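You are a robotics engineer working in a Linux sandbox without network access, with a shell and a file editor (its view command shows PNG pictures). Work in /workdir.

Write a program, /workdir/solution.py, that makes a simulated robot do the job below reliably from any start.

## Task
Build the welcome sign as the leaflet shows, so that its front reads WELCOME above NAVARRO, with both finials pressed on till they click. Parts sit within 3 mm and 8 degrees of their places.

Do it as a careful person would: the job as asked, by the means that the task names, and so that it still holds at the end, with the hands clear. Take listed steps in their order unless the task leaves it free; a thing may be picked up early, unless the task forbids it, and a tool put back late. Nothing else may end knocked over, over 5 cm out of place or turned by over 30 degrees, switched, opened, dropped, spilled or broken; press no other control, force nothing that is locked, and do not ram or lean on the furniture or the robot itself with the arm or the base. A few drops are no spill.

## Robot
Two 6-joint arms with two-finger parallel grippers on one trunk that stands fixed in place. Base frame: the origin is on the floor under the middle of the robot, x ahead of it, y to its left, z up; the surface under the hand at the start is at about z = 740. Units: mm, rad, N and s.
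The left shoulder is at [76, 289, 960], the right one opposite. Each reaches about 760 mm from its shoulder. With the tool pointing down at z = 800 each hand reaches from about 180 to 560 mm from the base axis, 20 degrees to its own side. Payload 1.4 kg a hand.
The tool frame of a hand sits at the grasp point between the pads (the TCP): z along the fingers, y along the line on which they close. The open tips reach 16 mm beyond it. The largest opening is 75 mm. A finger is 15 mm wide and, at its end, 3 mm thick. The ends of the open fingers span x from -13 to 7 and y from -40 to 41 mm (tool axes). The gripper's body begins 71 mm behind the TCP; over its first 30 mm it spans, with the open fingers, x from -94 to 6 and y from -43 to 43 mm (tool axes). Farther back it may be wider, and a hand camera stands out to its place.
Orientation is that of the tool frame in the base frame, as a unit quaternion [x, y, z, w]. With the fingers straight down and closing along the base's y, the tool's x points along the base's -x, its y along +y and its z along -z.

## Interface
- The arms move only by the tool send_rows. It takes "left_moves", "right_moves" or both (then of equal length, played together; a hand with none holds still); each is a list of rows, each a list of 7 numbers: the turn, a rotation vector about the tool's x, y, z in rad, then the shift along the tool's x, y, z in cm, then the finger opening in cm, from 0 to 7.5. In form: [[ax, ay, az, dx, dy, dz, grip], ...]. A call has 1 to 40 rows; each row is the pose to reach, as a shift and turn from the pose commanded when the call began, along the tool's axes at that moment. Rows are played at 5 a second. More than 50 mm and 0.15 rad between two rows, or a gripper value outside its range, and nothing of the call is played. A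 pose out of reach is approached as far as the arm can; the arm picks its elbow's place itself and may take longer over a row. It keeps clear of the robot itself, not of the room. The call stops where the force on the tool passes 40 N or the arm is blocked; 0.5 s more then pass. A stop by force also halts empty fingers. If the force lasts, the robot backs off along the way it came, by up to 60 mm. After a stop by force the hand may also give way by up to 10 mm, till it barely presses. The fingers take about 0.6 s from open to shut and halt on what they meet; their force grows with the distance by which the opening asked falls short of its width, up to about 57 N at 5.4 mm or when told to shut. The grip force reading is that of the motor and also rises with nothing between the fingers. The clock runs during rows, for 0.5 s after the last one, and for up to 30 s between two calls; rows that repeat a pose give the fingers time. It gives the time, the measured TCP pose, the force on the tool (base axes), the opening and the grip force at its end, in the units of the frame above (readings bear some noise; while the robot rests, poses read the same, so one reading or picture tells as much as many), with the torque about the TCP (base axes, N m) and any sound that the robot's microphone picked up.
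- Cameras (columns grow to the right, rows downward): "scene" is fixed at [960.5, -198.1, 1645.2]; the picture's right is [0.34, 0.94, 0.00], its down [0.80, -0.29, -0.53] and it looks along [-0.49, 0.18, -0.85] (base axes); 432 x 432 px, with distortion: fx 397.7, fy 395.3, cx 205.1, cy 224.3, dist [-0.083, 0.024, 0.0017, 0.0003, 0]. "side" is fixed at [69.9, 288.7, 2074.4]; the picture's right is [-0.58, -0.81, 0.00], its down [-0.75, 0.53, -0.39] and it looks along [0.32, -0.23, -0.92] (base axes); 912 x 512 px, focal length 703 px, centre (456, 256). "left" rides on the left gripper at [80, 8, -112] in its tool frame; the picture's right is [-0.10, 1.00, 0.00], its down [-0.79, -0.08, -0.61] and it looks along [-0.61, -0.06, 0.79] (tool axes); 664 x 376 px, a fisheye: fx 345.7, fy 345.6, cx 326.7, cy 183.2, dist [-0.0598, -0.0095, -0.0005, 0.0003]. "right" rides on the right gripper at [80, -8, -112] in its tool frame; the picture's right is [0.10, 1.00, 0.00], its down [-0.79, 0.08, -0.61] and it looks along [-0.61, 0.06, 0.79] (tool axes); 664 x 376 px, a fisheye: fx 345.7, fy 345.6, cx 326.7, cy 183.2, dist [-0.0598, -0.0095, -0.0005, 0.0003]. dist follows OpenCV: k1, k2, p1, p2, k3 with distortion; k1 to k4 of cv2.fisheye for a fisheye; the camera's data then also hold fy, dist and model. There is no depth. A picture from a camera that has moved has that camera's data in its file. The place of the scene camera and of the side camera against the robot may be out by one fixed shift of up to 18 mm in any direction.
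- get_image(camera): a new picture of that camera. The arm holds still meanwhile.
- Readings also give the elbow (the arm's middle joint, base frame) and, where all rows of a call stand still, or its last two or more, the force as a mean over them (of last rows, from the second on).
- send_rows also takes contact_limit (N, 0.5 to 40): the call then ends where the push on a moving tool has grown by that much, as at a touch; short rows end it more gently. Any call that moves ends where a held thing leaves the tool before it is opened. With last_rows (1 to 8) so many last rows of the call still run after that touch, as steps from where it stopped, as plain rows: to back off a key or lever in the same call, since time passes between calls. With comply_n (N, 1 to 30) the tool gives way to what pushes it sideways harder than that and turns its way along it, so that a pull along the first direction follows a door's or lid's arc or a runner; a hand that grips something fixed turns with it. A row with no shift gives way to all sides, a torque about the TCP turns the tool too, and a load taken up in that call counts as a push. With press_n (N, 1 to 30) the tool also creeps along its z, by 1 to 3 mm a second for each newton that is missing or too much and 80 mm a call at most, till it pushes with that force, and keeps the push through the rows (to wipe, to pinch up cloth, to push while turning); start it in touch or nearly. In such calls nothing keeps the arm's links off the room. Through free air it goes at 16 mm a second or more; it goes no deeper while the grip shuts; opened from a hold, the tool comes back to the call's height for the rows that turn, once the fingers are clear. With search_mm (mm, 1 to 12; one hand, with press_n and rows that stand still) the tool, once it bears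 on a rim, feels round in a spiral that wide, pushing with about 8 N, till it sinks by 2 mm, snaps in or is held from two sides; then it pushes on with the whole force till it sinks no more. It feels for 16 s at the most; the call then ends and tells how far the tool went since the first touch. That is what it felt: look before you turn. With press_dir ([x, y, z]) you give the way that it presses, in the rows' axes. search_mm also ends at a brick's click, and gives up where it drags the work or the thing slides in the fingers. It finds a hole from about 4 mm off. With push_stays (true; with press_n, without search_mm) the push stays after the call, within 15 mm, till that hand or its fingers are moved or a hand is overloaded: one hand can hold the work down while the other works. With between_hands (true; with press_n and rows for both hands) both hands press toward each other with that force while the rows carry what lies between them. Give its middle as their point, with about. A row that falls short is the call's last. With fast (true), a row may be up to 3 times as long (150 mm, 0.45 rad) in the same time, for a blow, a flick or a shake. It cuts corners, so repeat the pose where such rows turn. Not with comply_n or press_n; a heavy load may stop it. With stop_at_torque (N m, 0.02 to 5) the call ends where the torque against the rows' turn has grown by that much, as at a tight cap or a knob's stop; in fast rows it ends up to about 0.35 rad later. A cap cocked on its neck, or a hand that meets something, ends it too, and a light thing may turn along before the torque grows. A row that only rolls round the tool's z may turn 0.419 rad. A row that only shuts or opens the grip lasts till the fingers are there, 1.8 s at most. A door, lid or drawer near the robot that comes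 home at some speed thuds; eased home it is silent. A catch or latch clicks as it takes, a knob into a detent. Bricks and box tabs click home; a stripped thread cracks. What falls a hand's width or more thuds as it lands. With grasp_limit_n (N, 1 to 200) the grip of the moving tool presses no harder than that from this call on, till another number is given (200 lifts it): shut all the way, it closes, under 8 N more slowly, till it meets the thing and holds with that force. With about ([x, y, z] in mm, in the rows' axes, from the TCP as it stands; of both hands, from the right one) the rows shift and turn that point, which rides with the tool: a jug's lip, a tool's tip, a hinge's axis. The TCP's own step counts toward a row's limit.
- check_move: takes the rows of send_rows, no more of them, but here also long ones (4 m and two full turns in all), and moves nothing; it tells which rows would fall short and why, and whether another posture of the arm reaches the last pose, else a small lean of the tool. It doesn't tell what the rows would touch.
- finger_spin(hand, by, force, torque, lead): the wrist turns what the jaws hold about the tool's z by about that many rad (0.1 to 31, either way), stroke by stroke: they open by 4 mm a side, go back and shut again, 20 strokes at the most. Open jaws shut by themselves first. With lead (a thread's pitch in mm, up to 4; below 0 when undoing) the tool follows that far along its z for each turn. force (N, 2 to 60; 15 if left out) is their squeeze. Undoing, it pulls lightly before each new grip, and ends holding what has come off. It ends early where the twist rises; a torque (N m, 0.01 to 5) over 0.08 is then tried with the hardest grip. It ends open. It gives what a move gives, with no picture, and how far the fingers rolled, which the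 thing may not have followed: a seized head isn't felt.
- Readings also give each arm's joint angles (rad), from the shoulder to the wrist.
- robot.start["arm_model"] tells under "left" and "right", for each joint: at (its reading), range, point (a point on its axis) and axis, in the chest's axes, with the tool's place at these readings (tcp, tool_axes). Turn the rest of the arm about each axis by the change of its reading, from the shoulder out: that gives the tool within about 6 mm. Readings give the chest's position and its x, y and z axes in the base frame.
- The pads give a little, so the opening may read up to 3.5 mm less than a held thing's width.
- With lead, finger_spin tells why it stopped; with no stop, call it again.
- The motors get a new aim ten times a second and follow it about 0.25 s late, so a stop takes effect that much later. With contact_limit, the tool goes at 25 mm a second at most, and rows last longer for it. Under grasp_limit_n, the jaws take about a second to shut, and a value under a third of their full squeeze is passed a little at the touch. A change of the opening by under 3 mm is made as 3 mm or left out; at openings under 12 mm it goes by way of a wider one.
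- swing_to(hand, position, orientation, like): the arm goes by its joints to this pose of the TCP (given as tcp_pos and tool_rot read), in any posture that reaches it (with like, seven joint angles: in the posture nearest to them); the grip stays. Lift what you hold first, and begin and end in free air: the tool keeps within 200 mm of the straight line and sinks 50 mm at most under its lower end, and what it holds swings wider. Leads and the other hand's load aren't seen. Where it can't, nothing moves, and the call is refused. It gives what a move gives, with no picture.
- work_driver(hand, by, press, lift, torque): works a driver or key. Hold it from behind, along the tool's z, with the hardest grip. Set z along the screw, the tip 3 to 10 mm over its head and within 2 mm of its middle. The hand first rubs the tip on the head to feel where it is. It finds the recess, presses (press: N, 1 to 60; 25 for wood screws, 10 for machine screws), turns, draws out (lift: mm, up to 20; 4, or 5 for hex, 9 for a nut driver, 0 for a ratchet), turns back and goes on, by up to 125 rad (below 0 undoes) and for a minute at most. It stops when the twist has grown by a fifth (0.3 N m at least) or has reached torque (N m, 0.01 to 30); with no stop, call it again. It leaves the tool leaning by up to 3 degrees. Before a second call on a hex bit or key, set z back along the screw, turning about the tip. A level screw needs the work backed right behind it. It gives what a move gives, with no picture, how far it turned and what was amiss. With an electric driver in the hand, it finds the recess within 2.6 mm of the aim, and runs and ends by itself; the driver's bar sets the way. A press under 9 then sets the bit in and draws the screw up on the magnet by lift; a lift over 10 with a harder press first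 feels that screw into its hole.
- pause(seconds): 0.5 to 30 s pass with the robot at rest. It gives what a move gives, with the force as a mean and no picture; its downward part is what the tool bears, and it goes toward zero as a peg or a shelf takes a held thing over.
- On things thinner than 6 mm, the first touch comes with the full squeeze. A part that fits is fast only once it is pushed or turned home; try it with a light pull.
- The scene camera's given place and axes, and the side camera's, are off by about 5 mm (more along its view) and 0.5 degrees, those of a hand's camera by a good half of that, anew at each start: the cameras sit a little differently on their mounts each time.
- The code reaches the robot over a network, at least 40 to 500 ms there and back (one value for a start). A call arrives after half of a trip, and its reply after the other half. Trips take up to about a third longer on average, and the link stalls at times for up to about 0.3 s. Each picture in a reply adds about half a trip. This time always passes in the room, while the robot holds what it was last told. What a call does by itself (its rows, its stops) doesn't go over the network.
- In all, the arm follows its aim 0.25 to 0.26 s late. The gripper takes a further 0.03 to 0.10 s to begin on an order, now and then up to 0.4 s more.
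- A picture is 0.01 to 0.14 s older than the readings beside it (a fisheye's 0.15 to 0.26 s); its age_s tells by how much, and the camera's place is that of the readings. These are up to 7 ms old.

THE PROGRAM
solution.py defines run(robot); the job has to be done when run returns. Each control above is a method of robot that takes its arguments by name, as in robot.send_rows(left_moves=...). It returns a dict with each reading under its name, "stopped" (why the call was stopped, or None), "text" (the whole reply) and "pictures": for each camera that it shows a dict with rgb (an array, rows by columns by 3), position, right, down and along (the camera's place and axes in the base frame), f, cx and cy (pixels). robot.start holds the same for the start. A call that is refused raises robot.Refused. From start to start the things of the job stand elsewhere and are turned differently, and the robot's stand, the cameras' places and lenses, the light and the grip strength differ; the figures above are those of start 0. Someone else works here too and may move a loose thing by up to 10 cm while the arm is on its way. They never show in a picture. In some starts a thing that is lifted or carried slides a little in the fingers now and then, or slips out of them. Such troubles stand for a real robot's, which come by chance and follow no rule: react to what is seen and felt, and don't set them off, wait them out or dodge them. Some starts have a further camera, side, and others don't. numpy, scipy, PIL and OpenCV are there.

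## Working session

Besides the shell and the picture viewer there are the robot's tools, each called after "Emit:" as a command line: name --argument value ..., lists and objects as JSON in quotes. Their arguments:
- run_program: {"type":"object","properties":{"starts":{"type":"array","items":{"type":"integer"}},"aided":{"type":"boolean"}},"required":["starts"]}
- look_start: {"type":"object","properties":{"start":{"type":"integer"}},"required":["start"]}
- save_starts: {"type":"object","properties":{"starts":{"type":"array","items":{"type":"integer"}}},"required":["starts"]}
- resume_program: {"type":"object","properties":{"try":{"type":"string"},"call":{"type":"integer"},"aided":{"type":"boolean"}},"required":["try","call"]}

Start 0 reads:
t: 0.0
left_tcp_pos: [322.1, 91.8, 963.1]
left_tool_rot: [-0.001, 1.0, 0.002, 0.001]
left_ft_force: [-0.5, 0.5, 0.4]
left_wrist_torque: [-0.03, -0.01, -0.04]
left_gripper_width: 75.0
left_finger_force: 0.1
left_joint angles: [0.599, 0.382, 0.0, 1.435, 1.326, 1.576, 0.6]
left_elbow: [158.0, 233.0, 1205.0]
right_tcp_pos: [330.7, -215.3, 963.9]
right_tool_rot: [0.0, 1.0, 0.004, 0.0]
right_ft_force: [-0.3, -1.4, 0.0]
right_wrist_torque: [0.02, 0.01, -0.03]
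right_gripper_width: 75.0
right_finger_force: 0.0
right_joint angles: [0.26, 0.204, 0.0, 1.663, 1.271, 1.564, 0.26]
right_elbow: [130.8, -281.1, 1219.0]
chest position: [-0.1, 0.0, 960.0]
chest axes: [[1.0, 0.0, 0.0], [0.0, 1.0, 0.0], [0.0, 0.0, 1.0]]
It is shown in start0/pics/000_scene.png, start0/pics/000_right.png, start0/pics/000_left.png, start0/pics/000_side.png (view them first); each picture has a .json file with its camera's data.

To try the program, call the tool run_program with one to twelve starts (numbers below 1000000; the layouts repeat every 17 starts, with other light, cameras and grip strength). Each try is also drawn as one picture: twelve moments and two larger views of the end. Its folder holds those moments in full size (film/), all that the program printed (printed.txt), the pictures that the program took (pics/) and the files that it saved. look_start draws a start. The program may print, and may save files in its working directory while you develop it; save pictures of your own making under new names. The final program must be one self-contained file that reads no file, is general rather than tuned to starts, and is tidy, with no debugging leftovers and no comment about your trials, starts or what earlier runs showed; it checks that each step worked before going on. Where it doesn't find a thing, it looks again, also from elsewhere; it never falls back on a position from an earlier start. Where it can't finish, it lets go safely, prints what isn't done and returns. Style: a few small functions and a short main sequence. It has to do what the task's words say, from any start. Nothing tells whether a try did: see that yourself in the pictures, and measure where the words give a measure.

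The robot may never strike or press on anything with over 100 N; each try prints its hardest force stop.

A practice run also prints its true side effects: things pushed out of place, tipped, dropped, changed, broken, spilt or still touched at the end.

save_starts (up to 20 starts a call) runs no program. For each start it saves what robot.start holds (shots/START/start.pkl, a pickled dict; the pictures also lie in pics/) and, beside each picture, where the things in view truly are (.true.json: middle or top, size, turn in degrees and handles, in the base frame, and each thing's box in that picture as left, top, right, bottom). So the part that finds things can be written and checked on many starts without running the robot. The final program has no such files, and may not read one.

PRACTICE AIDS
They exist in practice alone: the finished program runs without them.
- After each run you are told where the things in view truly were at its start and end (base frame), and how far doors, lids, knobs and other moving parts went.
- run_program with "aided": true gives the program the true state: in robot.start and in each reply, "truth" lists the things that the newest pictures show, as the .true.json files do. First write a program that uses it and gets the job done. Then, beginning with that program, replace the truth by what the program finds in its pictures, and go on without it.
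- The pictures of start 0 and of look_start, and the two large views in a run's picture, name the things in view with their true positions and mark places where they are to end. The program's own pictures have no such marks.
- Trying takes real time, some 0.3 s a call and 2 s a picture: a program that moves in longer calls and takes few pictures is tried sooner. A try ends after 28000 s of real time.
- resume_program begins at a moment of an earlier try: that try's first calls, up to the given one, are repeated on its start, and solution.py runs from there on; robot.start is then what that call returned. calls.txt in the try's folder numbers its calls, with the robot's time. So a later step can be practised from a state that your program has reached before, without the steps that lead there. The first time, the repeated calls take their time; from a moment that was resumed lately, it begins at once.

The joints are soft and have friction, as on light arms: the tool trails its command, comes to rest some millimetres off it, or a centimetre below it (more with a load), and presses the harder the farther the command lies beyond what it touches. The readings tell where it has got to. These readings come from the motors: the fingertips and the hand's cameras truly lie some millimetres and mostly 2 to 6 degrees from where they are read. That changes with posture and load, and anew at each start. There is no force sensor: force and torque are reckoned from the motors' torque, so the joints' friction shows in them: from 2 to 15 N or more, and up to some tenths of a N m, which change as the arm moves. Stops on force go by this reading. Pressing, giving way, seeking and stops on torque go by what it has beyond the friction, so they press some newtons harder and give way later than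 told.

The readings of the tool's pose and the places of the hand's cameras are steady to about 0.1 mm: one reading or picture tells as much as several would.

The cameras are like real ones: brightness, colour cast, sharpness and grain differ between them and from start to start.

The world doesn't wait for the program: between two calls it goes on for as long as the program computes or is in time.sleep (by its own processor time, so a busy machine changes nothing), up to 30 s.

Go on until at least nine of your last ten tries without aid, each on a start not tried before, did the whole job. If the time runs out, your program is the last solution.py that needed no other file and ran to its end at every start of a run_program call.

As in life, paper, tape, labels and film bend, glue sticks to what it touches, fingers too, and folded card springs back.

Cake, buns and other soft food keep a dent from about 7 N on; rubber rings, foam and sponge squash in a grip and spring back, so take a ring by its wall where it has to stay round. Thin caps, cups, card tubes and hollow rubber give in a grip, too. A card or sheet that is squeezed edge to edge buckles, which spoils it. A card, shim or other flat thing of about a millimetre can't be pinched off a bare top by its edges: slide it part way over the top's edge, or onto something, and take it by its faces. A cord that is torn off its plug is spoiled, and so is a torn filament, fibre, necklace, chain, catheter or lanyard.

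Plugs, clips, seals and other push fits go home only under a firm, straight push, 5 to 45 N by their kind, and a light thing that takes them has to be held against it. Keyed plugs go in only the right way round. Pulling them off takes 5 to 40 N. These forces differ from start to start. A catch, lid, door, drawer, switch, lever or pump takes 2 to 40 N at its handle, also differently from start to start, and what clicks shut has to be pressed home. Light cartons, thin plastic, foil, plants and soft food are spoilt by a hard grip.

```bash
cd /workdir; ls -laR . | head -60; cat start0/pics/*.json; nproc; free -g; python3 -c "import cv2, numpy, scipy; print(cv2.__version__, numpy.__version__, scipy.__version__)"; python3 --version
```

```text
.:
total 16
drwxr-xr-x  4 agent agent 4096 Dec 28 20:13 .
drwxr-xr-x 22 root  root  4096 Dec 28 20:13 ..
drwxr-xr-x  2 agent agent 4096 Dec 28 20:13 pics
drwxr-xr-x  3 agent agent 4096 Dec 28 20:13 start0

./pics:
total 8
drwxr-xr-x 2 agent agent 4096 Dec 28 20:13 .
drwxr-xr-x 4 agent agent 4096 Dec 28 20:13 ..

./start0:
total 12
drwxr-xr-x 3 agent agent 4096 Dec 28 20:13 .
drwxr-xr-x 4 agent agent 4096 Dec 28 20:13 ..
drwxr-xr-x 2 agent agent 4096 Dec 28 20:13 pics

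./start0/pics:
total 1808
drwxr-xr-x 2 agent agent   4096 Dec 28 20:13 .
drwxr-xr-x 3 agent agent   4096 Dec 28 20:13 ..
-rw-r--r-- 1 agent agent    271 Jan  1  1970 000_left.json
-rw-r--r-- 1 agent agent 397216 Jan  1  1970 000_left.png
-rw-r--r-- 1 agent agent    272 Jan  1  1970 000_right.json
-rw-r--r-- 1 agent agent 329445 Jan  1  1970 000_right.png
-rw-r--r-- 1 agent agent    269 Jan  1  1970 000_scene.json
-rw-r--r-- 1 agent agent 302902 Jan  1  1970 000_scene.png
-rw-r--r-- 1 agent agent    194 Jan  1  1970 000_side.json
-rw-r--r-- 1 agent agent 793098 Jan  1  1970 000_side.png
{"position": [242.4, 99.3, 1074.8], "right": [0.0955, 0.9954, 0.0056], "down": [0.786, -0.0788, 0.6131], "along": [0.6108, -0.0542, -0.79], "f": 345.7, "cx": 326.7, "cy": 183.2, "fy": 345.6, "dist": [-0.0598, -0.0095, -0.0005, 0.0003], "model": "fisheye", "age_s": 0.212}{"position": [250.7, -224.4, 1075.2], "right": [-0.0968, 0.9953, 0.0072], "down": [0.7867, 0.0721, 0.6131], "along": [0.6097, 0.065, -0.79], "f": 345.7, "cx": 326.7, "cy": 183.2, "fy": 345.6, "dist": [-0.0598, -0.0095, -0.0005, 0.0003], "model": "fisheye", "age_s": 0.231}{"position": [960.5, -198.1, 1645.2], "right": [0.3444, 0.9388, 0.0], "down": [0.799, -0.2931, -0.5251], "along": [-0.493, 0.1809, -0.851], "f": 397.7, "cx": 205.1, "cy": 224.3, "fy": 395.3, "dist": [-0.083, 0.024, 0.0017, 0.0003, 0], "model": "radial", "age_s": 0.064}{"position": [69.9, 288.7, 2074.4], "right": [-0.5801, -0.8146, 0.0], "down": [-0.7496, 0.5338, -0.3913], "along": [0.3188, -0.227, -0.9203], "f": 703.4, "cx": 456.0, "cy": 256.0, "age_s": 0.08}2
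               total        used        free      shared  buff/cache   available
Mem:               3           0           3           0           0           3
Swap:              0           0           0
4.12.0 2.3.5 1.16.1
Python 3.13.15
```

View /workdir/start0/pics/000_scene.png

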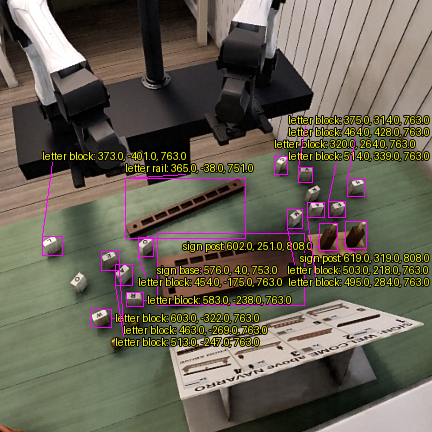

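View /workdir/start0/pics/000_right.png

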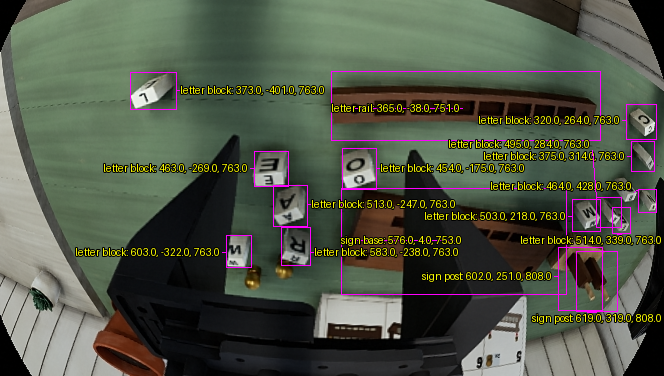

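View /workdir/start0/pics/000_left.png

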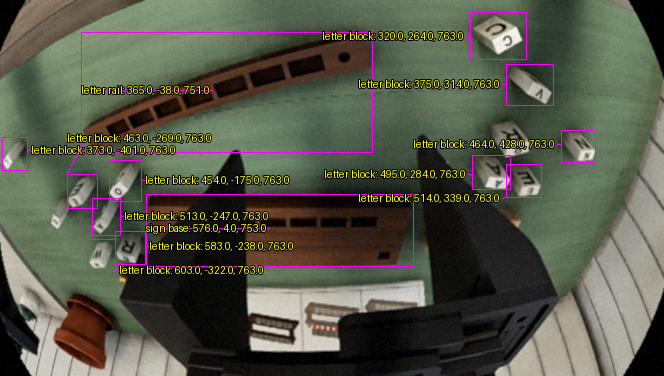

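View /workdir/start0/pics/000_side.png

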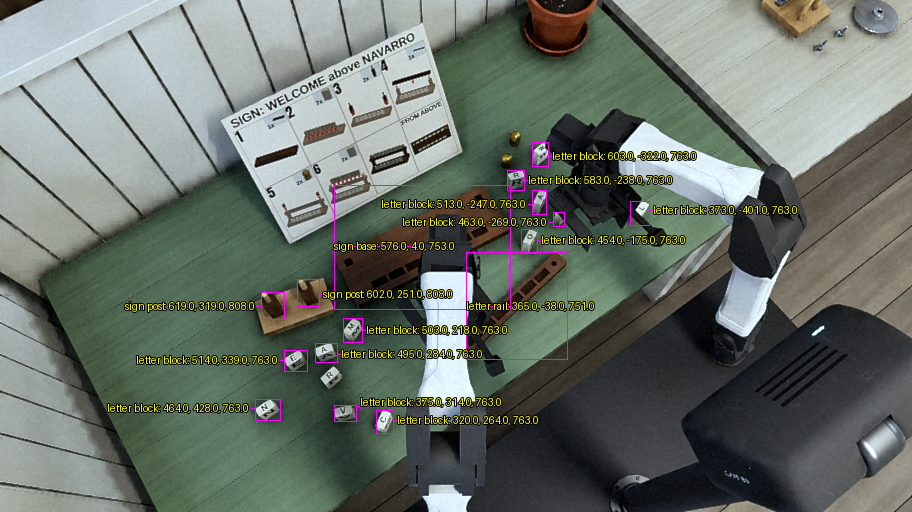

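Emit:
save_starts --starts '[0,1,2,3,4,5,6,7,8,9,10,11,12,13,14,15,16]'

```text
shots/0: start.pkl, pics/000_scene.true.json, pics/000_right.true.json, pics/000_left.true.json, pics/000_side.true.json
shots/1: start.pkl, pics/000_scene.true.json, pics/000_right.true.json, pics/000_left.true.json, pics/000_side.true.json
shots/2: start.pkl, pics/000_scene.true.json, pics/000_right.true.json, pics/000_left.true.json, pics/000_side.true.json
shots/3: start.pkl, pics/000_scene.true.json, pics/000_right.true.json, pics/000_left.true.json, pics/000_side.true.json
shots/4: start.pkl, pics/000_scene.true.json, pics/000_right.true.json, pics/000_left.true.json, pics/000_side.true.json
shots/5: start.pkl, pics/000_scene.true.json, pics/000_right.true.json, pics/000_left.true.json, pics/000_side.true.json
shots/6: start.pkl, pics/000_scene.true.json, pics/000_right.true.json, pics/000_left.true.json, pics/000_side.true.json
shots/7: start.pkl, pics/000_scene.true.json, pics/000_right.true.json, pics/000_left.true.json, pics/000_side.true.json
shots/8: start.pkl, pics/000_scene.true.json, pics/000_right.true.json, pics/000_left.true.json, pics/000_side.true.json
shots/9: start.pkl, pics/000_scene.true.json, pics/000_right.true.json, pics/000_left.true.json, pics/000_side.true.json
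shots/10: start.pkl, pics/000_scene.true.json, pics/000_right.true.json, pics/000_left.true.json, pics/000_side.true.json
shots/11: start.pkl, pics/000_scene.true.json, pics/000_right.true.json, pics/000_left.true.json, pics/000_side.true.json
shots/12: start.pkl, pics/000_scene.true.json, pics/000_right.true.json, pics/000_left.true.json, pics/000_side.true.json
shots/13: start.pkl, pics/000_scene.true.json, pics/000_right.true.json, pics/000_left.true.json, pics/000_side.true.json
shots/14: start.pkl, pics/000_scene.true.json, pics/000_right.true.json, pics/000_left.true.json, pics/000_side.true.json
shots/15: start.pkl, pics/000_scene.true.json, pics/000_right.true.json, pics/000_left.true.json, pics/000_side.true.json
shots/16: start.pkl, pics/000_scene.true.json, pics/000_right.true.json, pics/000_left.true.json, pics/000_side.true.json
```

```bash
cd /workdir; ls -la shots/0 shots/0/pics; for c in scene right left side; do echo $c; python3 - <<EOF
import json
d=json.load(open('shots/0/pics/000_$c.true.json'))
if isinstance(d,list):
    for x in d: print(x)
else: print(json.dumps(d,indent=0)[:6000])
EOF
done
python3 - <<EOF
import pickle
s=pickle.load(open('shots/0/start.pkl','rb'))
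for k,v in s.items():
    if k=='pictures':
        for c,p in v.items(): print(c,{a:(b.shape if a=='rgb' else b) for a,b in p.items()})
    else: print(k,':',v)
EOF
```

```text
shots/0:
total 3396
drwxr-xr-x  3 agent agent    4096 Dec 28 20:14 .
drwxr-xr-x 19 agent agent    4096 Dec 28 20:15 ..
drwxr-xr-x  2 agent agent    4096 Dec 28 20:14 pics
-rw-r--r--  1 agent agent 3464062 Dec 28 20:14 start.pkl

shots/0/pics:
total 1812
drwxr-xr-x 2 agent agent   4096 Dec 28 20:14 .
drwxr-xr-x 3 agent agent   4096 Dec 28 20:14 ..
-rw-r--r-- 1 agent agent    271 Jan  1  1970 000_left.json
-rw-r--r-- 1 agent agent 399927 Jan  1  1970 000_left.png
-rw-r--r-- 1 agent agent   2668 Jan  1  1970 000_left.true.json
-rw-r--r-- 1 agent agent    272 Jan  1  1970 000_right.json
-rw-r--r-- 1 agent agent 317534 Jan  1  1970 000_right.png
-rw-r--r-- 1 agent agent   2765 Jan  1  1970 000_right.true.json
-rw-r--r-- 1 agent agent    269 Jan  1  1970 000_scene.json
-rw-r--r-- 1 agent agent 287699 Jan  1  1970 000_scene.png
-rw-r--r-- 1 agent agent   2764 Jan  1  1970 000_scene.true.json
-rw-r--r-- 1 agent agent    194 Jan  1  1970 000_side.json
-rw-r--r-- 1 agent agent 801379 Jan  1  1970 000_side.png
-rw-r--r-- 1 agent agent   2767 Jan  1  1970 000_side.true.json
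scene
{
"time_s": 0.0,
"things": [
{
"name": "sign base",
"centre": [
576.0,
4.0,
753.0
],
"size": [
344.0,
116.0,
26.0
],
"yaw": -97.0,
"tilt": 0,
"foot_top_z": [
740.0,
766.0
],
"box": [
157,
233,
304,
305
]
},
{
"name": "sign post",
"centre": [
619.0,
319.0,
808.0
],
"size": [
24.0,
24.0,
118.0
],
"yaw": -104.0,
"tilt": 0,
"foot_top_z": [
749.0,
867.0
],
"box": [
345,
221,
366,
248
]
},
{
"name": "sign post",
"centre": [
602.0,
251.0,
808.0
],
"size": [
24.0,
24.0,
118.0
],
"yaw": -104.0,
"tilt": 0,
"foot_top_z": [
749.0,
867.0
],
"box": [
319,
223,
337,
250
]
},
{
"name": "letter rail",
"centre": [
365.0,
-38.0,
751.0
],
"size": [
344.0,
32.0,
22.0
],
"yaw": -82.0,
"tilt": 0,
"foot_top_z": [
740.0,
762.0
],
"box": [
125,
178,
245,
238
]
},
{
"name": "letter block",
"centre": [
603.0,
-322.0,
763.0
],
"size": [
32.0,
16.0,
46.0
],
"yaw": -83.0,
"tilt": 0,
"foot_top_z": [
740.0,
786.0
],
"box": [
91,
309,
111,
327
]
},
{
"name": "letter block",
"centre": [
514.0,
339.0,
763.0
],
"size": [
32.0,
16.0,
46.0
],
"yaw": -91.0,
"tilt": 0,
"foot_top_z": [
740.0,
786.0
],
"box": [
328,
201,
345,
217
]
},
{
"name": "letter block",
"centre": [
373.0,
-401.0,
763.0
],
"size": [
32.0,
16.0,
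46.0
],
"yaw": -73.0,
"tilt": 0,
"foot_top_z": [
740.0,
786.0
],
"box": [
42,
236,
62,
255
]
},
{
"name": "letter block",
"centre": [
320.0,
264.0,
763.0
],
"size": [
32.0,
16.0,
46.0
],
"yaw": -58.0,
"tilt": 0,
"foot_top_z": [
740.0,
786.0
],
"box": [
274,
156,
287,
174
]
},
{
"name": "letter block",
"centre": [
454.0,
-175.0,
763.0
],
"size": [
32.0,
16.0,
46.0
],
"yaw": -63.0,
"tilt": 0,
"foot_top_z": [
740.0,
786.0
],
"box": [
138,
237,
153,
256
]
},
{
"name": "letter block",
"centre": [
503.0,
218.0,
763.0
],
"size": [
32.0,
16.0,
46.0
],
"yaw": -69.0,
"tilt": 0,
"foot_top_z": [
740.0,
786.0
],
"box": [
287,
209,
302,
228
]
},
{
"name": "letter block",
"centre": [
463.0,
-269.0,
763.0
],
"size": [
32.0,
16.0,
46.0
],
"yaw": -80.0,
"tilt": 0,
"foot_top_z": [
740.0,
786.0
],
"box": [
101,
251,
119,
270
]
},
{
"name": "letter block",
"centre": [
464.0,
428.0,
763.0
],
"size": [
32.0,
16.0,
46.0
],
"yaw": -89.0,
"tilt": 0,
"foot_top_z": [
740.0,
786.0
],
"box": [
347,
179,
364,
196
]
},
{
"name": "letter block",
"centre": [
513.0,
-247.0,
763.0
],
"size": [
32.0,
16.0,
46.0
],
"yaw": -61.0,
"tilt": 0,
"foot_top_z": [
740.0,
786.0
],
"box": [
115,
264,
132,
285
]
},
{
"name": "letter block",
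"centre": [
375.0,
314.0,
763.0
],
"size": [
32.0,
16.0,
46.0
],
"yaw": -112.0,
"tilt": 0,
"foot_top_z": [
740.0,
786.0
],
"box": [
298,
167,
312,
182
]
},
{
"name": "letter block",
"centre": [
495.0,
284.0,
763.0
],
"size": [
32.0,
16.0,
46.0
],
"yaw": -103.0,
"tilt": 0,
"foot_top_z": [
740.0,
786.0
],
"box": [
307,
202,
324,
217
]
},
{
"name": "letter block",
"centre": [
583.0,
-238.0,
763.0
],
"size": [
32.0,
16.0,
46.0
],
"yaw": -108.0,
"tilt": 0,
"foot_top_z": [
740.0,
786.0
],
"box": [
126,
292,
143,
306
]
}
]
}
right
{
"time_s": 0.0,
"things": [
{
"name": "sign base",
"centre": [
576.0,
4.0,
753.0
],
"size": [
344.0,
116.0,
26.0
],
"yaw": -97.0,
"tilt": 0,
"foot_top_z": [
740.0,
766.0
],
"box": [
341,
188,
566,
294
]
},
{
"name": "sign post",
"centre": [
619.0,
319.0,
808.0
],
"size": [
24.0,
24.0,
118.0
],
"yaw": -104.0,
"tilt": 0,
"foot_top_z": [
749.0,
867.0
],
"box": [
576,
251,
617,
311
]
},
{
"name": "sign post",
"centre": [
602.0,
251.0,
808.0
],
"size": [
24.0,
24.0,
118.0
],
"yaw": -104.0,
"tilt": 0,
"foot_top_z": [
749.0,
867.0
],
"box": [
558,
247,
602,
310
]
},
{
"name": "letter rail",
"centre": [
365.0,
-38.0,
751.0
],
"size": [
344.0,
32.0,
22.0
],
"yaw": -82.0,
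"tilt": 0,
"foot_top_z": [
740.0,
762.0
],
"box": [
331,
71,
600,
140
]
},
{
"name": "letter block",
"centre": [
603.0,
-322.0,
763.0
],
"size": [
32.0,
16.0,
46.0
],
"yaw": -83.0,
"tilt": 0,
"foot_top_z": [
740.0,
786.0
],
"box": [
226,
235,
251,
267
]
},
{
"name": "letter block",
"centre": [
514.0,
339.0,
763.0
],
"size": [
32.0,
16.0,
46.0
],
"yaw": -91.0,
"tilt": 0,
"foot_top_z": [
740.0,
786.0
],
"box": [
612,
207,
630,
233
]
},
{
"name": "letter block",
"centre": [
373.0,
-401.0,
763.0
],
"size": [
32.0,
16.0,
46.0
],
"yaw": -73.0,
"tilt": 0,
"foot_top_z": [
740.0,
786.0
],
"box": [
130,
72,
176,
109
]
},
{
"name": "letter block",
"centre": [
320.0,
264.0,
763.0
],
"size": [
32.0,
16.0,
46.0
],
"yaw": -58.0,
"tilt": 0,
"foot_top_z": [
740.0,
786.0
],
"box": [
626,
104,
656,
139
]
},
{
"name": "letter block",
"centre": [
454.0,
-175.0,
763.0
],
"size": [
32.0,
16.0,
46.0
],
"yaw": -63.0,
"tilt": 0,
"foot_top_z": [
740.0,
786.0
],
"box": [
342,
148,
376,
189
]
},
{
"name": "letter block",
"centre": [
503.0,
218.0,
763.0
],
"size": [
32.0,
16.0,
46.0
],
"yaw": -69.0,
"tilt": 0,
"foot_top_z": [
740.0,
786.0
],
"box": [
572,
199,
600,
231
]
},
{
"name": "letter block",
"centre": [
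463.0,
-269.0,
763.0
],
"size": [
32.0,
16.0,
46.0
],
"yaw": -80.0,
"tilt": 0,
"foot_top_z": [
740.0,
786.0
],
"box": [
254,
151,
288,
186
]
},
{
"name": "letter block",
"centre": [
464.0,
428.0,
763.0
],
"size": [
32.0,
16.0,
46.0
],
"yaw": -89.0,
"tilt": 0,
"foot_top_z": [
740.0,
786.0
],
"box": [
638,
189,
656,
212
]
},
{
"name": "letter block",
"centre": [
513.0,
-247.0,
763.0
],
"size": [
32.0,
16.0,
46.0
],
"yaw": -61.0,
"tilt": 0,
"foot_top_z": [
740.0,
786.0
],
"box": [
273,
185,
307,
226
]
},
{
"name": "letter block",
"centre": [
375.0,
314.0,
763.0
],
"size": [
32.0,
16.0,
46.0
],
"yaw": -112.0,
"tilt": 0,
"foot_top_z": [
740.0,
786.0
],
"box": [
631,
141,
654,
171
]
},
{
"name": "letter block",
"centre": [
495.0,
284.0,
763.0
],
"size": [
32.0,
16.0,
46.0
],
"yaw": -103.0,
"tilt": 0,
"foot_top_z": [
740.0,
786.0
],
"box": [
596,
197,
621,
227
]
},
{
"name": "letter block",
"centre": [
583.0,
-238.0,
763.0
],
"size": [
32.0,
16.0,
46.0
],
"yaw": -108.0,
"tilt": 0,
"foot_top_z": [
740.0,
786.0
],
"box": [
281,
227,
310,
265
]
}
]
}
left
{
"time_s": 0.0,
"things": [
{
"name": "sign base",
"centre": [
576.0,
4.0,
753.0
],
"size": [
344.0,
116.0,
26.0
],
"yaw": -97.0,
"tilt": 0,
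"foot_top_z": [
740.0,
766.0
],
"box": [
146,
194,
413,
266
]
},
{
"name": "sign post",
"centre": [
619.0,
319.0,
808.0
],
"size": [
24.0,
24.0,
118.0
],
"yaw": -104.0,
"tilt": 0,
"foot_top_z": [
749.0,
867.0
]
},
{
"name": "sign post",
"centre": [
602.0,
251.0,
808.0
],
"size": [
24.0,
24.0,
118.0
],
"yaw": -104.0,
"tilt": 0,
"foot_top_z": [
749.0,
867.0
]
},
{
"name": "letter rail",
"centre": [
365.0,
-38.0,
751.0
],
"size": [
344.0,
32.0,
22.0
],
"yaw": -82.0,
"tilt": 0,
"foot_top_z": [
740.0,
762.0
],
"box": [
81,
32,
372,
152
]
},
{
"name": "letter block",
"centre": [
603.0,
-322.0,
763.0
],
"size": [
32.0,
16.0,
46.0
],
"yaw": -83.0,
"tilt": 0,
"foot_top_z": [
740.0,
786.0
],
"box": [
87,
239,
115,
271
]
},
{
"name": "letter block",
"centre": [
514.0,
339.0,
763.0
],
"size": [
32.0,
16.0,
46.0
],
"yaw": -91.0,
"tilt": 0,
"foot_top_z": [
740.0,
786.0
],
"box": [
506,
164,
541,
197
]
},
{
"name": "letter block",
"centre": [
373.0,
-401.0,
763.0
],
"size": [
32.0,
16.0,
46.0
],
"yaw": -73.0,
"tilt": 0,
"foot_top_z": [
740.0,
786.0
],
"box": [
2,
137,
27,
170
]
},
{
"name": "letter block",
"centre": [
320.0,
264.0,
763.0
],
"size": [
32.0,
16.0,
46.0
],
"yaw": -58.0,
"tilt": 0,
"foot_top_z": [
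740.0,
786.0
],
"box": [
470,
12,
526,
59
]
},
{
"name": "letter block",
"centre": [
454.0,
-175.0,
763.0
],
"size": [
32.0,
16.0,
46.0
],
"yaw": -63.0,
"tilt": 0,
"foot_top_z": [
740.0,
786.0
],
"box": [
109,
160,
141,
201
]
},
{
"name": "letter block",
"centre": [
503.0,
218.0,
763.0
],
"size": [
32.0,
16.0,
46.0
],
"yaw": -69.0,
"tilt": 0,
"foot_top_z": [
740.0,
786.0
]
},
{
"name": "letter block",
"centre": [
463.0,
-269.0,
763.0
],
"size": [
32.0,
16.0,
46.0
],
"yaw": -80.0,
"tilt": 0,
"foot_top_z": [
740.0,
786.0
],
"box": [
67,
174,
97,
208
]
},
{
"name": "letter block",
"centre": [
464.0,
428.0,
763.0
],
"size": [
32.0,
16.0,
46.0
],
"yaw": -89.0,
"tilt": 0,
"foot_top_z": [
740.0,
786.0
],
"box": [
561,
130,
595,
162
]
},
{
"name": "letter block",
"centre": [
513.0,
-247.0,
763.0
],
"size": [
32.0,
16.0,
46.0
],
"yaw": -61.0,
"tilt": 0,
"foot_top_z": [
740.0,
786.0
],
"box": [
92,
198,
120,
235
]
},
{
"name": "letter block",
"centre": [
375.0,
314.0,
763.0
],
"size": [
32.0,
16.0,
46.0
],
"yaw": -112.0,
"tilt": 0,
"foot_top_z": [
740.0,
786.0
],
"box": [
506,
64,
553,
105
]
},
{
"name": "letter block",
"centre": [
495.0,
284.0,
763.0
],
"size": [
32.0,
16.0,
46.0
],
"yaw": -103.0,
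"tilt": 0,
"foot_top_z": [
740.0,
786.0
],
"box": [
472,
155,
510,
189
]
},
{
"name": "letter block",
"centre": [
583.0,
-238.0,
763.0
],
"size": [
32.0,
16.0,
46.0
],
"yaw": -108.0,
"tilt": 0,
"foot_top_z": [
740.0,
786.0
],
"box": [
115,
231,
145,
264
]
}
]
}
side
{
"time_s": 0.0,
"things": [
{
"name": "sign base",
"centre": [
576.0,
4.0,
753.0
],
"size": [
344.0,
116.0,
26.0
],
"yaw": -97.0,
"tilt": 0,
"foot_top_z": [
740.0,
766.0
],
"box": [
334,
185,
510,
309
]
},
{
"name": "sign post",
"centre": [
619.0,
319.0,
808.0
],
"size": [
24.0,
24.0,
118.0
],
"yaw": -104.0,
"tilt": 0,
"foot_top_z": [
749.0,
867.0
],
"box": [
261,
292,
284,
319
]
},
{
"name": "sign post",
"centre": [
602.0,
251.0,
808.0
],
"size": [
24.0,
24.0,
118.0
],
"yaw": -104.0,
"tilt": 0,
"foot_top_z": [
749.0,
867.0
],
"box": [
297,
279,
319,
306
]
},
{
"name": "letter rail",
"centre": [
365.0,
-38.0,
751.0
],
"size": [
344.0,
32.0,
22.0
],
"yaw": -82.0,
"tilt": 0,
"foot_top_z": [
740.0,
762.0
],
"box": [
466,
252,
567,
359
]
},
{
"name": "letter block",
"centre": [
603.0,
-322.0,
763.0
],
"size": [
32.0,
16.0,
46.0
],
"yaw": -83.0,
"tilt": 0,
"foot_top_z": [
740.0,
786.0
],
"box": [
532,
142,
548,
166
]
},
{
"name": "letter block",
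"centre": [
514.0,
339.0,
763.0
],
"size": [
32.0,
16.0,
46.0
],
"yaw": -91.0,
"tilt": 0,
"foot_top_z": [
740.0,
786.0
],
"box": [
284,
350,
307,
371
]
},
{
"name": "letter block",
"centre": [
373.0,
-401.0,
763.0
],
"size": [
32.0,
16.0,
46.0
],
"yaw": -73.0,
"tilt": 0,
"foot_top_z": [
740.0,
786.0
],
"box": [
630,
201,
649,
225
]
},
{
"name": "letter block",
"centre": [
320.0,
264.0,
763.0
],
"size": [
32.0,
16.0,
46.0
],
"yaw": -58.0,
"tilt": 0,
"foot_top_z": [
740.0,
786.0
],
"box": [
376,
410,
393,
433
]
},
{
"name": "letter block",
"centre": [
454.0,
-175.0,
763.0
],
"size": [
32.0,
16.0,
46.0
],
"yaw": -63.0,
"tilt": 0,
"foot_top_z": [
740.0,
786.0
],
"box": [
521,
229,
537,
253
]
},
{
"name": "letter block",
"centre": [
503.0,
218.0,
763.0
],
"size": [
32.0,
16.0,
46.0
],
"yaw": -69.0,
"tilt": 0,
"foot_top_z": [
740.0,
786.0
],
"box": [
343,
318,
362,
342
]
},
{
"name": "letter block",
"centre": [
463.0,
-269.0,
763.0
],
"size": [
32.0,
16.0,
46.0
],
"yaw": -80.0,
"tilt": 0,
"foot_top_z": [
740.0,
786.0
],
"box": [
553,
212,
564,
226
]
},
{
"name": "letter block",
"centre": [
464.0,
428.0,
763.0
],
"size": [
32.0,
16.0,
46.0
],
"yaw": -89.0,
"tilt": 0,
"foot_top_z": [
740.0,
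786.0
],
"box": [
255,
399,
280,
420
]
},
{
"name": "letter block",
"centre": [
513.0,
-247.0,
763.0
],
"size": [
32.0,
16.0,
46.0
],
"yaw": -61.0,
"tilt": 0,
"foot_top_z": [
740.0,
786.0
],
"box": [
532,
190,
546,
214
]
},
{
"name": "letter block",
"centre": [
375.0,
314.0,
763.0
],
"size": [
32.0,
16.0,
46.0
],
"yaw": -112.0,
"tilt": 0,
"foot_top_z": [
740.0,
786.0
],
"box": [
334,
405,
356,
421
]
},
{
"name": "letter block",
"centre": [
495.0,
284.0,
763.0
],
"size": [
32.0,
16.0,
46.0
],
"yaw": -103.0,
"tilt": 0,
"foot_top_z": [
740.0,
786.0
],
"box": [
315,
343,
337,
362
]
},
{
"name": "letter block",
"centre": [
583.0,
-238.0,
763.0
],
"size": [
32.0,
16.0,
46.0
],
"yaw": -108.0,
"tilt": 0,
"foot_top_z": [
740.0,
786.0
],
"box": [
507,
170,
524,
190
]
}
]
}
stopped : None
text : t: 0.0
left_tcp_pos: [322.1, 91.8, 963.1]
left_tool_rot: [-0.001, 1.0, 0.002, 0.001]
left_ft_force: [-0.5, 0.5, 0.4]
left_wrist_torque: [-0.03, -0.01, -0.04]
left_gripper_width: 75.0
left_finger_force: 0.1
left_joint angles: [0.599, 0.382, 0.0, 1.435, 1.326, 1.576, 0.6]
left_elbow: [158.0, 233.0, 1205.0]
right_tcp_pos: [330.7, -215.3, 963.9]
right_tool_rot: [0.0, 1.0, 0.004, 0.0]
right_ft_force: [-0.3, -1.4, 0.0]
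right_wrist_torque: [0.02, 0.01, -0.03]
right_gripper_width: 75.0
right_finger_force: 0.0
right_joint angles: [0.26, 0.204, 0.0, 1.663, 1.271, 1.564, 0.26]
right_elbow: [130.8, -281.1, 1219.0]
chest position: [-0.1, 0.0, 960.0]
chest axes: [[1.0, 0.0, 0.0], [0.0, 1.0, 0.0], [0.0, 0.0, 1.0]]
t : 0.0
left_tcp_pos : [322.1, 91.8, 963.1]
left_tool_rot : [-0.001, 1.0, 0.002, 0.001]
left_ft_force : [-0.5, 0.5, 0.4]
left_wrist_torque : [-0.03, -0.01, -0.04]
left_gripper_width : 75.0
left_finger_force : 0.1
left_joint angles : [0.599, 0.382, 0.0, 1.435, 1.326, 1.576, 0.6]
left_elbow : [158.0, 233.0, 1205.0]
right_tcp_pos : [330.7, -215.3, 963.9]
right_tool_rot : [0.0, 1.0, 0.004, 0.0]
right_ft_force : [-0.3, -1.4, 0.0]
right_wrist_torque : [0.02, 0.01, -0.03]
right_gripper_width : 75.0
right_finger_force : 0.0
right_joint angles : [0.26, 0.204, 0.0, 1.663, 1.271, 1.564, 0.26]
right_elbow : [130.8, -281.1, 1219.0]
chest position : [-0.1, 0.0, 960.0]
chest axes : [[1.0, 0.0, 0.0], [0.0, 1.0, 0.0], [0.0, 0.0, 1.0]]
scene {'position': array([ 960.5, -198.1, 1645.2]), 'right': array([0.3444, 0.9388, 0.    ]), 'down': array([ 0.799 , -0.2931, -0.5251]), 'along': array([-0.493 ,  0.1809, -0.851 ]), 'f': 397.7, 'cx': 205.1, 'cy': 224.3, 'fy': 395.3, 'dist': array([-0.083 ,  0.024 ,  0.0017,  0.0003,  0.    ]), 'model': 'radial', 'age_s': 0.064, 'rgb': (432, 432, 3)}
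right {'position': array([ 250.7, -224.4, 1075.2]), 'right': array([-0.0968,  0.9953,  0.0072]), 'down': array([0.7867, 0.0721, 0.6131]), 'along': array([ 0.6097,  0.065 , -0.79  ]), 'f': 345.7, 'cx': 326.7, 'cy': 183.2, 'fy': 345.6, 'dist': array([-0.0598, -0.0095, -0.0005,  0.0003]), 'model': 'fisheye', 'age_s': 0.231, 'rgb': (376, 664, 3)}
left {'position': array([ 242.4,   99.3, 1074.8]), 'right': array([0.0955, 0.9954, 0.0056]), 'down': array([ 0.786 , -0.0788,  0.6131]), 'along': array([ 0.6108, -0.0542, -0.79  ]), 'f': 345.7, 'cx': 326.7, 'cy': 183.2, 'fy': 345.6, 'dist': array([-0.0598, -0.0095, -0.0005,  0.0003]), 'model': 'fisheye', 'age_s': 0.212, 'rgb': (376, 664, 3)}
side {'position': array([  69.9,  288.7, 2074.4]), 'right': array([-0.5801, -0.8146,  0.    ]), 'down': array([-0.7496,  0.5338, -0.3913]), 'along': array([ 0.3188, -0.227 , -0.9203]), 'f': 703.4, 'cx': 456.0, 'cy': 256.0, 'age_s': 0.08, 'rgb': (512, 912, 3)}
arm_model : {'left': {'at': [0.59935, 0.38153, 0.0, 1.43518, 1.32628, 1.57603, 0.60127], 'range': [[-2.58309, 3.01942], [-1.53589, 2.05949], [0.0, 0.0], [0.03491, 3.05433], [-1.53589, 1.53589], [0.03491, 3.10669], [-2.05949, 2.05949]], 'point': [[60.0, 300.0, -40.9], [76.5, 288.7, 0.0], [76.5, 288.7, 0.0], [157.7, 233.2, 245.0], [365.9, 90.9, 243.6], [398.5, 68.7, 169.5], [365.9, 91.2, 134.3]], 'axis': [[0.0, 0.0, -1.0], [0.5642, 0.8257, 0.0], [0.0, 0.0, 0.0], [0.5642, 0.8257, 0.0], [0.5642, 0.8257, 0.0], [0.8257, -0.5642, -0.0014], [-0.0018, -0.0052, 1.0]], 'slides': [False, False, False, False, False, False, False], 'tcp': [322.2, 91.8, 3.2], 'tool_axes': [[-1.0, -0.0018, -0.0018], [-0.0018, 1.0, 0.0052], [0.0018, 0.0052, -1.0]]}, 'right': {'at': [0.2597, 0.20403, 0.0, 1.664, 1.27112, 1.56416, 0.26023], 'range': [[-2.58309, 3.01942], [-1.53589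, 2.05949], [0.0, 0.0], [0.03491, 3.05433], [-1.53589, 1.53589], [0.03491, 3.10669], [-2.05949, 2.05949]], 'point': [[60.0, -300.0, -40.9], [79.3, -294.8, 0.0], [79.3, -294.8, 0.0], [131.0, -281.1, 258.5], [374.4, -216.4, 244.1], [412.8, -206.3, 170.2], [374.6, -216.2, 134.8]], 'axis': [[0.0, 0.0, 1.0], [-0.2568, 0.9665, 0.0], [0.0, 0.0, 0.0], [-0.2568, 0.9665, 0.0], [-0.2568, 0.9665, 0.0], [-0.9665, -0.2568, -0.0024], [0.0006, 0.0071, -1.0]], 'slides': [False, False, False, False, False, False, False], 'tcp': [330.7, -215.2, 3.8], 'tool_axes': [[-1.0, 0.0006, -0.0006], [0.0006, 1.0, 0.0071], [0.0006, 0.0071, -1.0]]}}
```

```bash
cd /workdir; mkdir -p tmp; python3 - <<EOF
import pickle,cv2,numpy as np,json
for i in range(17):
    s=pickle.load(open(f'shots/{i}/start.pkl','rb'))
    print(i,list(s['pictures'].keys()),[p['rgb'].shape[:2] for p in s['pictures'].values()], s['left_tcp_pos'],s['right_tcp_pos'],s['chest position'], s['pictures']['scene']['position'], s['pictures']['scene']['f'])
    d=json.load(open(f'shots/{i}/pics/000_side.true.json'))['things']
    print('   ',[(t['name'].split()[-1],t['centre'],t['yaw']) for t in d if t['name']!='letter block'], sum(t['name']=='letter block' for t in d))
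s=pickle.load(open('shots/0/start.pkl','rb'))
im=s['pictures']['side']['rgb'][:,:,::-1]
cv2.imwrite('tmp/leaf.png',cv2.resize(im[10:260,210:480],None,fx=5,fy=5,interpolation=cv2.INTER_CUBIC))
EOF
```

```text
0 ['scene', 'right', 'left', 'side'] [(432, 432), (376, 664), (376, 664), (512, 912)] [322.1, 91.8, 963.1] [330.7, -215.3, 963.9] [-0.1, 0.0, 960.0] [ 960.5 -198.1 1645.2] 397.7
    [('base', [576.0, 4.0, 753.0], -97.0), ('post', [619.0, 319.0, 808.0], -104.0), ('post', [602.0, 251.0, 808.0], -104.0), ('rail', [365.0, -38.0, 751.0], -82.0)] 12
1 ['scene', 'right', 'left', 'side'] [(432, 432), (376, 664), (376, 664), (512, 912)] [282.6, 432.7, 1003.5] [300.6, -144.0, 1026.1] [-0.1, 0.2, 960.0] [ 776.   535.4 1600.2] 410.7
    [('base', [529.0, 46.0, 753.0], -99.0), ('post', [614.0, 416.0, 808.0], -90.0), ('post', [614.0, 346.0, 808.0], -90.0), ('rail', [382.0, 47.0, 751.0], -90.0)] 12
2 ['scene', 'right', 'left', 'side'] [(432, 432), (376, 664), (376, 664), (512, 912)] [283.1, 431.1, 962.9] [346.1, -188.6, 963.3] [-0.1, 0.0, 960.1] [ 194.6 -735.2 1921.3] 550.1
    [('base', [505.0, 11.0, 753.0], -94.0), ('post', [674.0, 288.0, 808.0], -66.0), ('post', [703.0, 224.0, 808.0], -66.0), ('rail', [375.0, 4.0, 751.0], -98.0)] 12
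3 ['scene', 'right', 'left', 'side'] [(432, 432), (376, 664), (376, 664), (512, 912)] [301.8, 394.0, 961.6] [280.8, -277.3, 1002.9] [0.0, 0.0, 960.0] [ -50.5 -617.  1932.2] 549.7
    [('base', [518.0, -51.0, 753.0], -94.0), ('post', [567.0, 251.0, 808.0], -97.0), ('post', [558.0, 182.0, 808.0], -97.0), ('rail', [337.0, -97.0, 751.0], -102.0)] 12
4 ['scene', 'right', 'left', 'side'] [(432, 432), (376, 664), (376, 664), (512, 912)] [296.4, 403.1, 959.8] [294.9, -262.5, 963.6] [-0.1, 0.1, 960.0] [ 132.6 -497.2 1624.5] 416.5
    [('base', [425.0, -18.0, 753.0], -93.0), ('post', [585.0, 338.0, 808.0], -86.0), ('post', [590.0, 268.0, 808.0], -86.0), ('rail', [297.0, -21.0, 751.0], -94.0)] 12
5 ['scene', 'right', 'left', 'side'] [(432, 432), (376, 664), (376, 664), (512, 912)] [268.8, 456.5, 963.0] [256.6, -471.1, 990.8] [0.1, -0.0, 959.9] [ 344.7  552.5 1720.6] 402.9
    [('base', [559.0, 114.0, 753.0], -92.0), ('post', [758.0, 407.0, 808.0], -61.0), ('post', [792.0, 346.0, 808.0], -61.0), ('rail', [418.0, 37.0, 751.0], -74.0)] 12
6 ['scene', 'right', 'left', 'side'] [(432, 432), (376, 664), (376, 664), (512, 912)] [269.8, 451.8, 961.5] [253.4, -473.9, 1014.6] [-0.0, 0.1, 960.0] [ 162.4 -539.3 1664.4] 499.7
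    [('base', [534.0, 100.0, 753.0], -80.0), ('post', [706.0, 401.0, 808.0], -65.0), ('post', [735.0, 338.0, 808.0], -65.0), ('rail', [369.0, 12.0, 751.0], -95.0)] 12
7 ['scene', 'right', 'left', 'side'] [(432, 432), (376, 664), (376, 664), (512, 912)] [280.2, 439.2, 962.3] [289.7, -165.3, 1005.3] [-0.1, -0.1, 960.1] [ 114.8 -395.2 1651.5] 459.0
    [('base', [555.0, 49.0, 753.0], -107.0), ('post', [593.0, 404.0, 808.0], -94.0), ('post', [589.0, 334.0, 808.0], -94.0), ('rail', [382.0, 17.0, 751.0], -88.0)] 12
8 ['scene', 'right', 'left', 'side'] [(432, 432), (376, 664), (376, 664), (512, 912)] [282.7, 432.9, 1010.5] [319.6, -230.4, 1008.3] [-0.1, -0.0, 960.0] [ 850.4 -886.  1634.4] 511.3
    [('base', [602.0, 49.0, 753.0], -80.0), ('post', [642.0, 396.0, 808.0], -94.0), ('post', [638.0, 326.0, 808.0], -94.0), ('rail', [446.0, 10.0, 751.0], -100.0)] 12
9 ['scene', 'right', 'left', 'side'] [(432, 432), (376, 664), (376, 664), (512, 912)] [282.3, 429.7, 959.4] [329.1, -218.4, 963.9] [-0.1, -0.1, 960.0] [ 773.9  728.6 1482.4] 402.7
    [('base', [567.0, 38.0, 753.0], -74.0), ('post', [617.0, 367.0, 808.0], -97.0), ('post', [608.0, 298.0, 808.0], -97.0), ('rail', [367.0, 99.0, 751.0], -85.0)] 12
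10 ['scene', 'right', 'left', 'side'] [(432, 432), (376, 664), (376, 664), (512, 912)] [300.6, 146.3, 963.8] [352.6, -176.5, 963.1] [-0.0, 0.0, 960.0] [ 214.8  828.  1346.3] 453.9
    [('base', [525.0, 108.0, 753.0], -99.0), ('post', [614.0, 427.0, 808.0], -97.0), ('post', [606.0, 357.0, 808.0], -97.0), ('rail', [391.0, -3.0, 751.0], -92.0)] 12
11 ['scene', 'right', 'left', 'side'] [(432, 432), (376, 664), (376, 664), (512, 912)] [272.3, 0.3, 986.8] [313.2, -241.6, 963.8] [0.1, 0.0, 960.1] [ 915.9  466.1 1451.4] 438.9
    [('base', [474.0, -74.0, 753.0], -89.0), ('post', [690.0, 257.0, 808.0], -101.0), ('post', [676.0, 188.0, 808.0], -101.0), ('rail', [331.0, -89.0, 751.0], -100.0)] 12
12 ['scene', 'right', 'left', 'side'] [(432, 432), (376, 664), (376, 664), (512, 912)] [293.0, 412.4, 963.0] [297.5, -259.8, 986.7] [0.1, -0.1, 960.0] [ 912.4  461.4 1530.4] 354.9
    [('base', [573.0, -14.0, 753.0], -74.0), ('post', [623.0, 353.0, 808.0], -104.0), ('post', [606.0, 285.0, 808.0], -104.0), ('rail', [378.0, -53.0, 751.0], -101.0)] 12
13 ['scene', 'right', 'left', 'side'] [(432, 432), (376, 664), (376, 664), (512, 912)] [268.1, 451.6, 987.1] [286.6, -171.5, 1022.1] [0.0, 0.1, 959.9] [ 479.6  844.  1373.6] 451.5
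    [('base', [493.0, 96.0, 753.0], -90.0), ('post', [647.0, 456.0, 808.0], -106.0), ('post', [627.0, 388.0, 808.0], -106.0), ('rail', [394.0, 7.0, 751.0], -90.0)] 12
14 ['scene', 'right', 'left', 'side'] [(432, 432), (376, 664), (376, 664), (512, 912)] [274.6, 447.3, 961.7] [247.5, -478.5, 962.5] [-0.1, -0.1, 959.9] [ 342.   607.5 1672. ] 414.4
    [('base', [615.0, 53.0, 753.0], -79.0), ('post', [643.0, 364.0, 808.0], -89.0), ('post', [645.0, 294.0, 808.0], -89.0), ('rail', [427.0, -16.0, 751.0], -77.0)] 12
15 ['scene', 'right', 'left', 'side'] [(432, 432), (376, 664), (376, 664), (512, 912)] [297.9, 399.9, 959.4] [311.9, -241.2, 963.7] [-0.0, 0.1, 960.0] [ 640.8 -614.2 1526.4] 356.1
    [('base', [524.0, -51.0, 753.0], -70.0), ('post', [629.0, 274.0, 808.0], -96.0), ('post', [622.0, 205.0, 808.0], -96.0), ('rail', [315.0, -64.0, 751.0], -79.0)] 12
16 ['scene', 'right', 'left', 'side'] [(432, 432), (376, 664), (376, 664), (512, 912)] [292.7, 414.8, 961.7] [219.9, -501.8, 1013.7] [0.3, 0.1, 959.8] [  49.8 -415.3 1699.7] 382.4
    [('base', [575.0, -18.0, 753.0], -85.0), ('post', [642.0, 349.0, 808.0], -76.0), ('post', [659.0, 281.0, 808.0], -76.0), ('rail', [399.0, -40.0, 751.0], -107.0)] 12
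```

View /workdir/tmp/leaf.png

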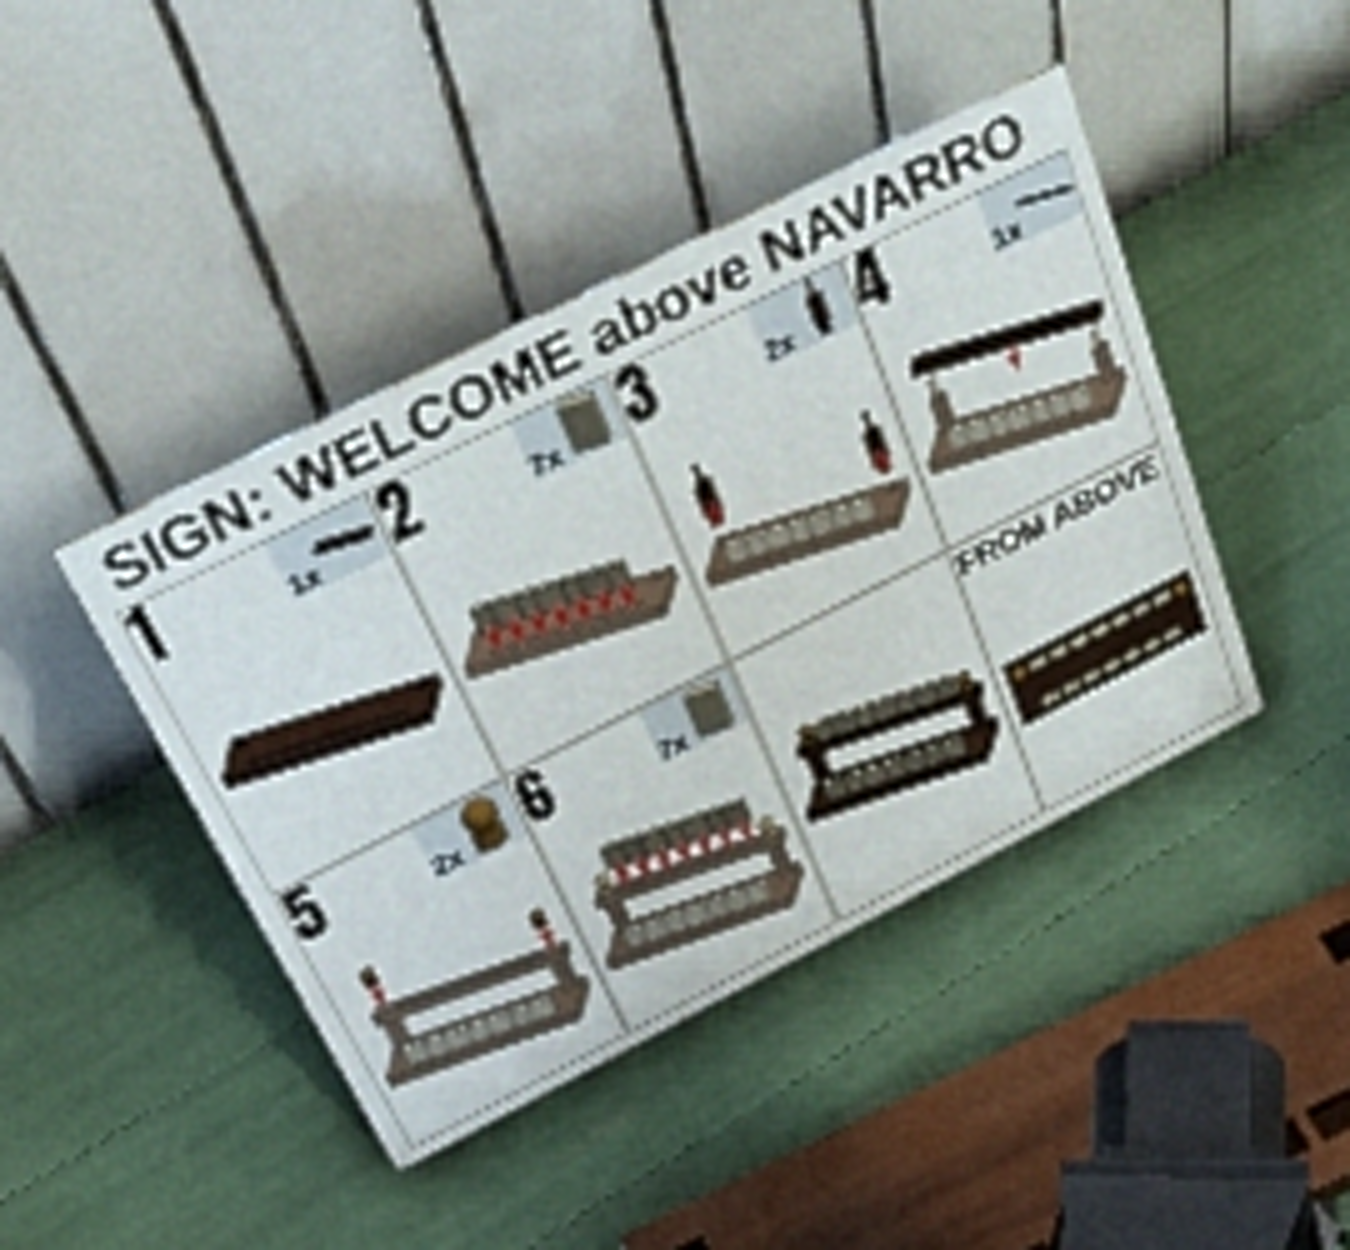

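```bash
cd /workdir; python3 - <<EOF
import pickle,cv2,numpy as np,json
ims=[]
for i in range(17):
    s=pickle.load(open(f'shots/{i}/start.pkl','rb'))
    im=s['pictures']['scene']['rgb'][:,:,::-1].copy()
    cv2.putText(im,str(i),(5,25),0,0.9,(0,255,255),2)
    ims.append(im)
ims.append(ims[0]*0)
cv2.imwrite('tmp/scenes1.png',np.vstack([np.hstack(ims[r*3:r*3+3]) for r in range(3)]))
cv2.imwrite('tmp/scenes2.png',np.vstack([np.hstack(ims[9+r*3:9+r*3+3]) for r in range(3)]))
s=pickle.load(open('shots/0/start.pkl','rb'))
cv2.imwrite('tmp/a.png',cv2.resize(np.vstack([s['pictures'][c]['rgb'][:,:,::-1] for c in ('left','right')]),None,fx=2,fy=2,interpolation=cv2.INTER_CUBIC))
EOF
```

```text
(no output)
```

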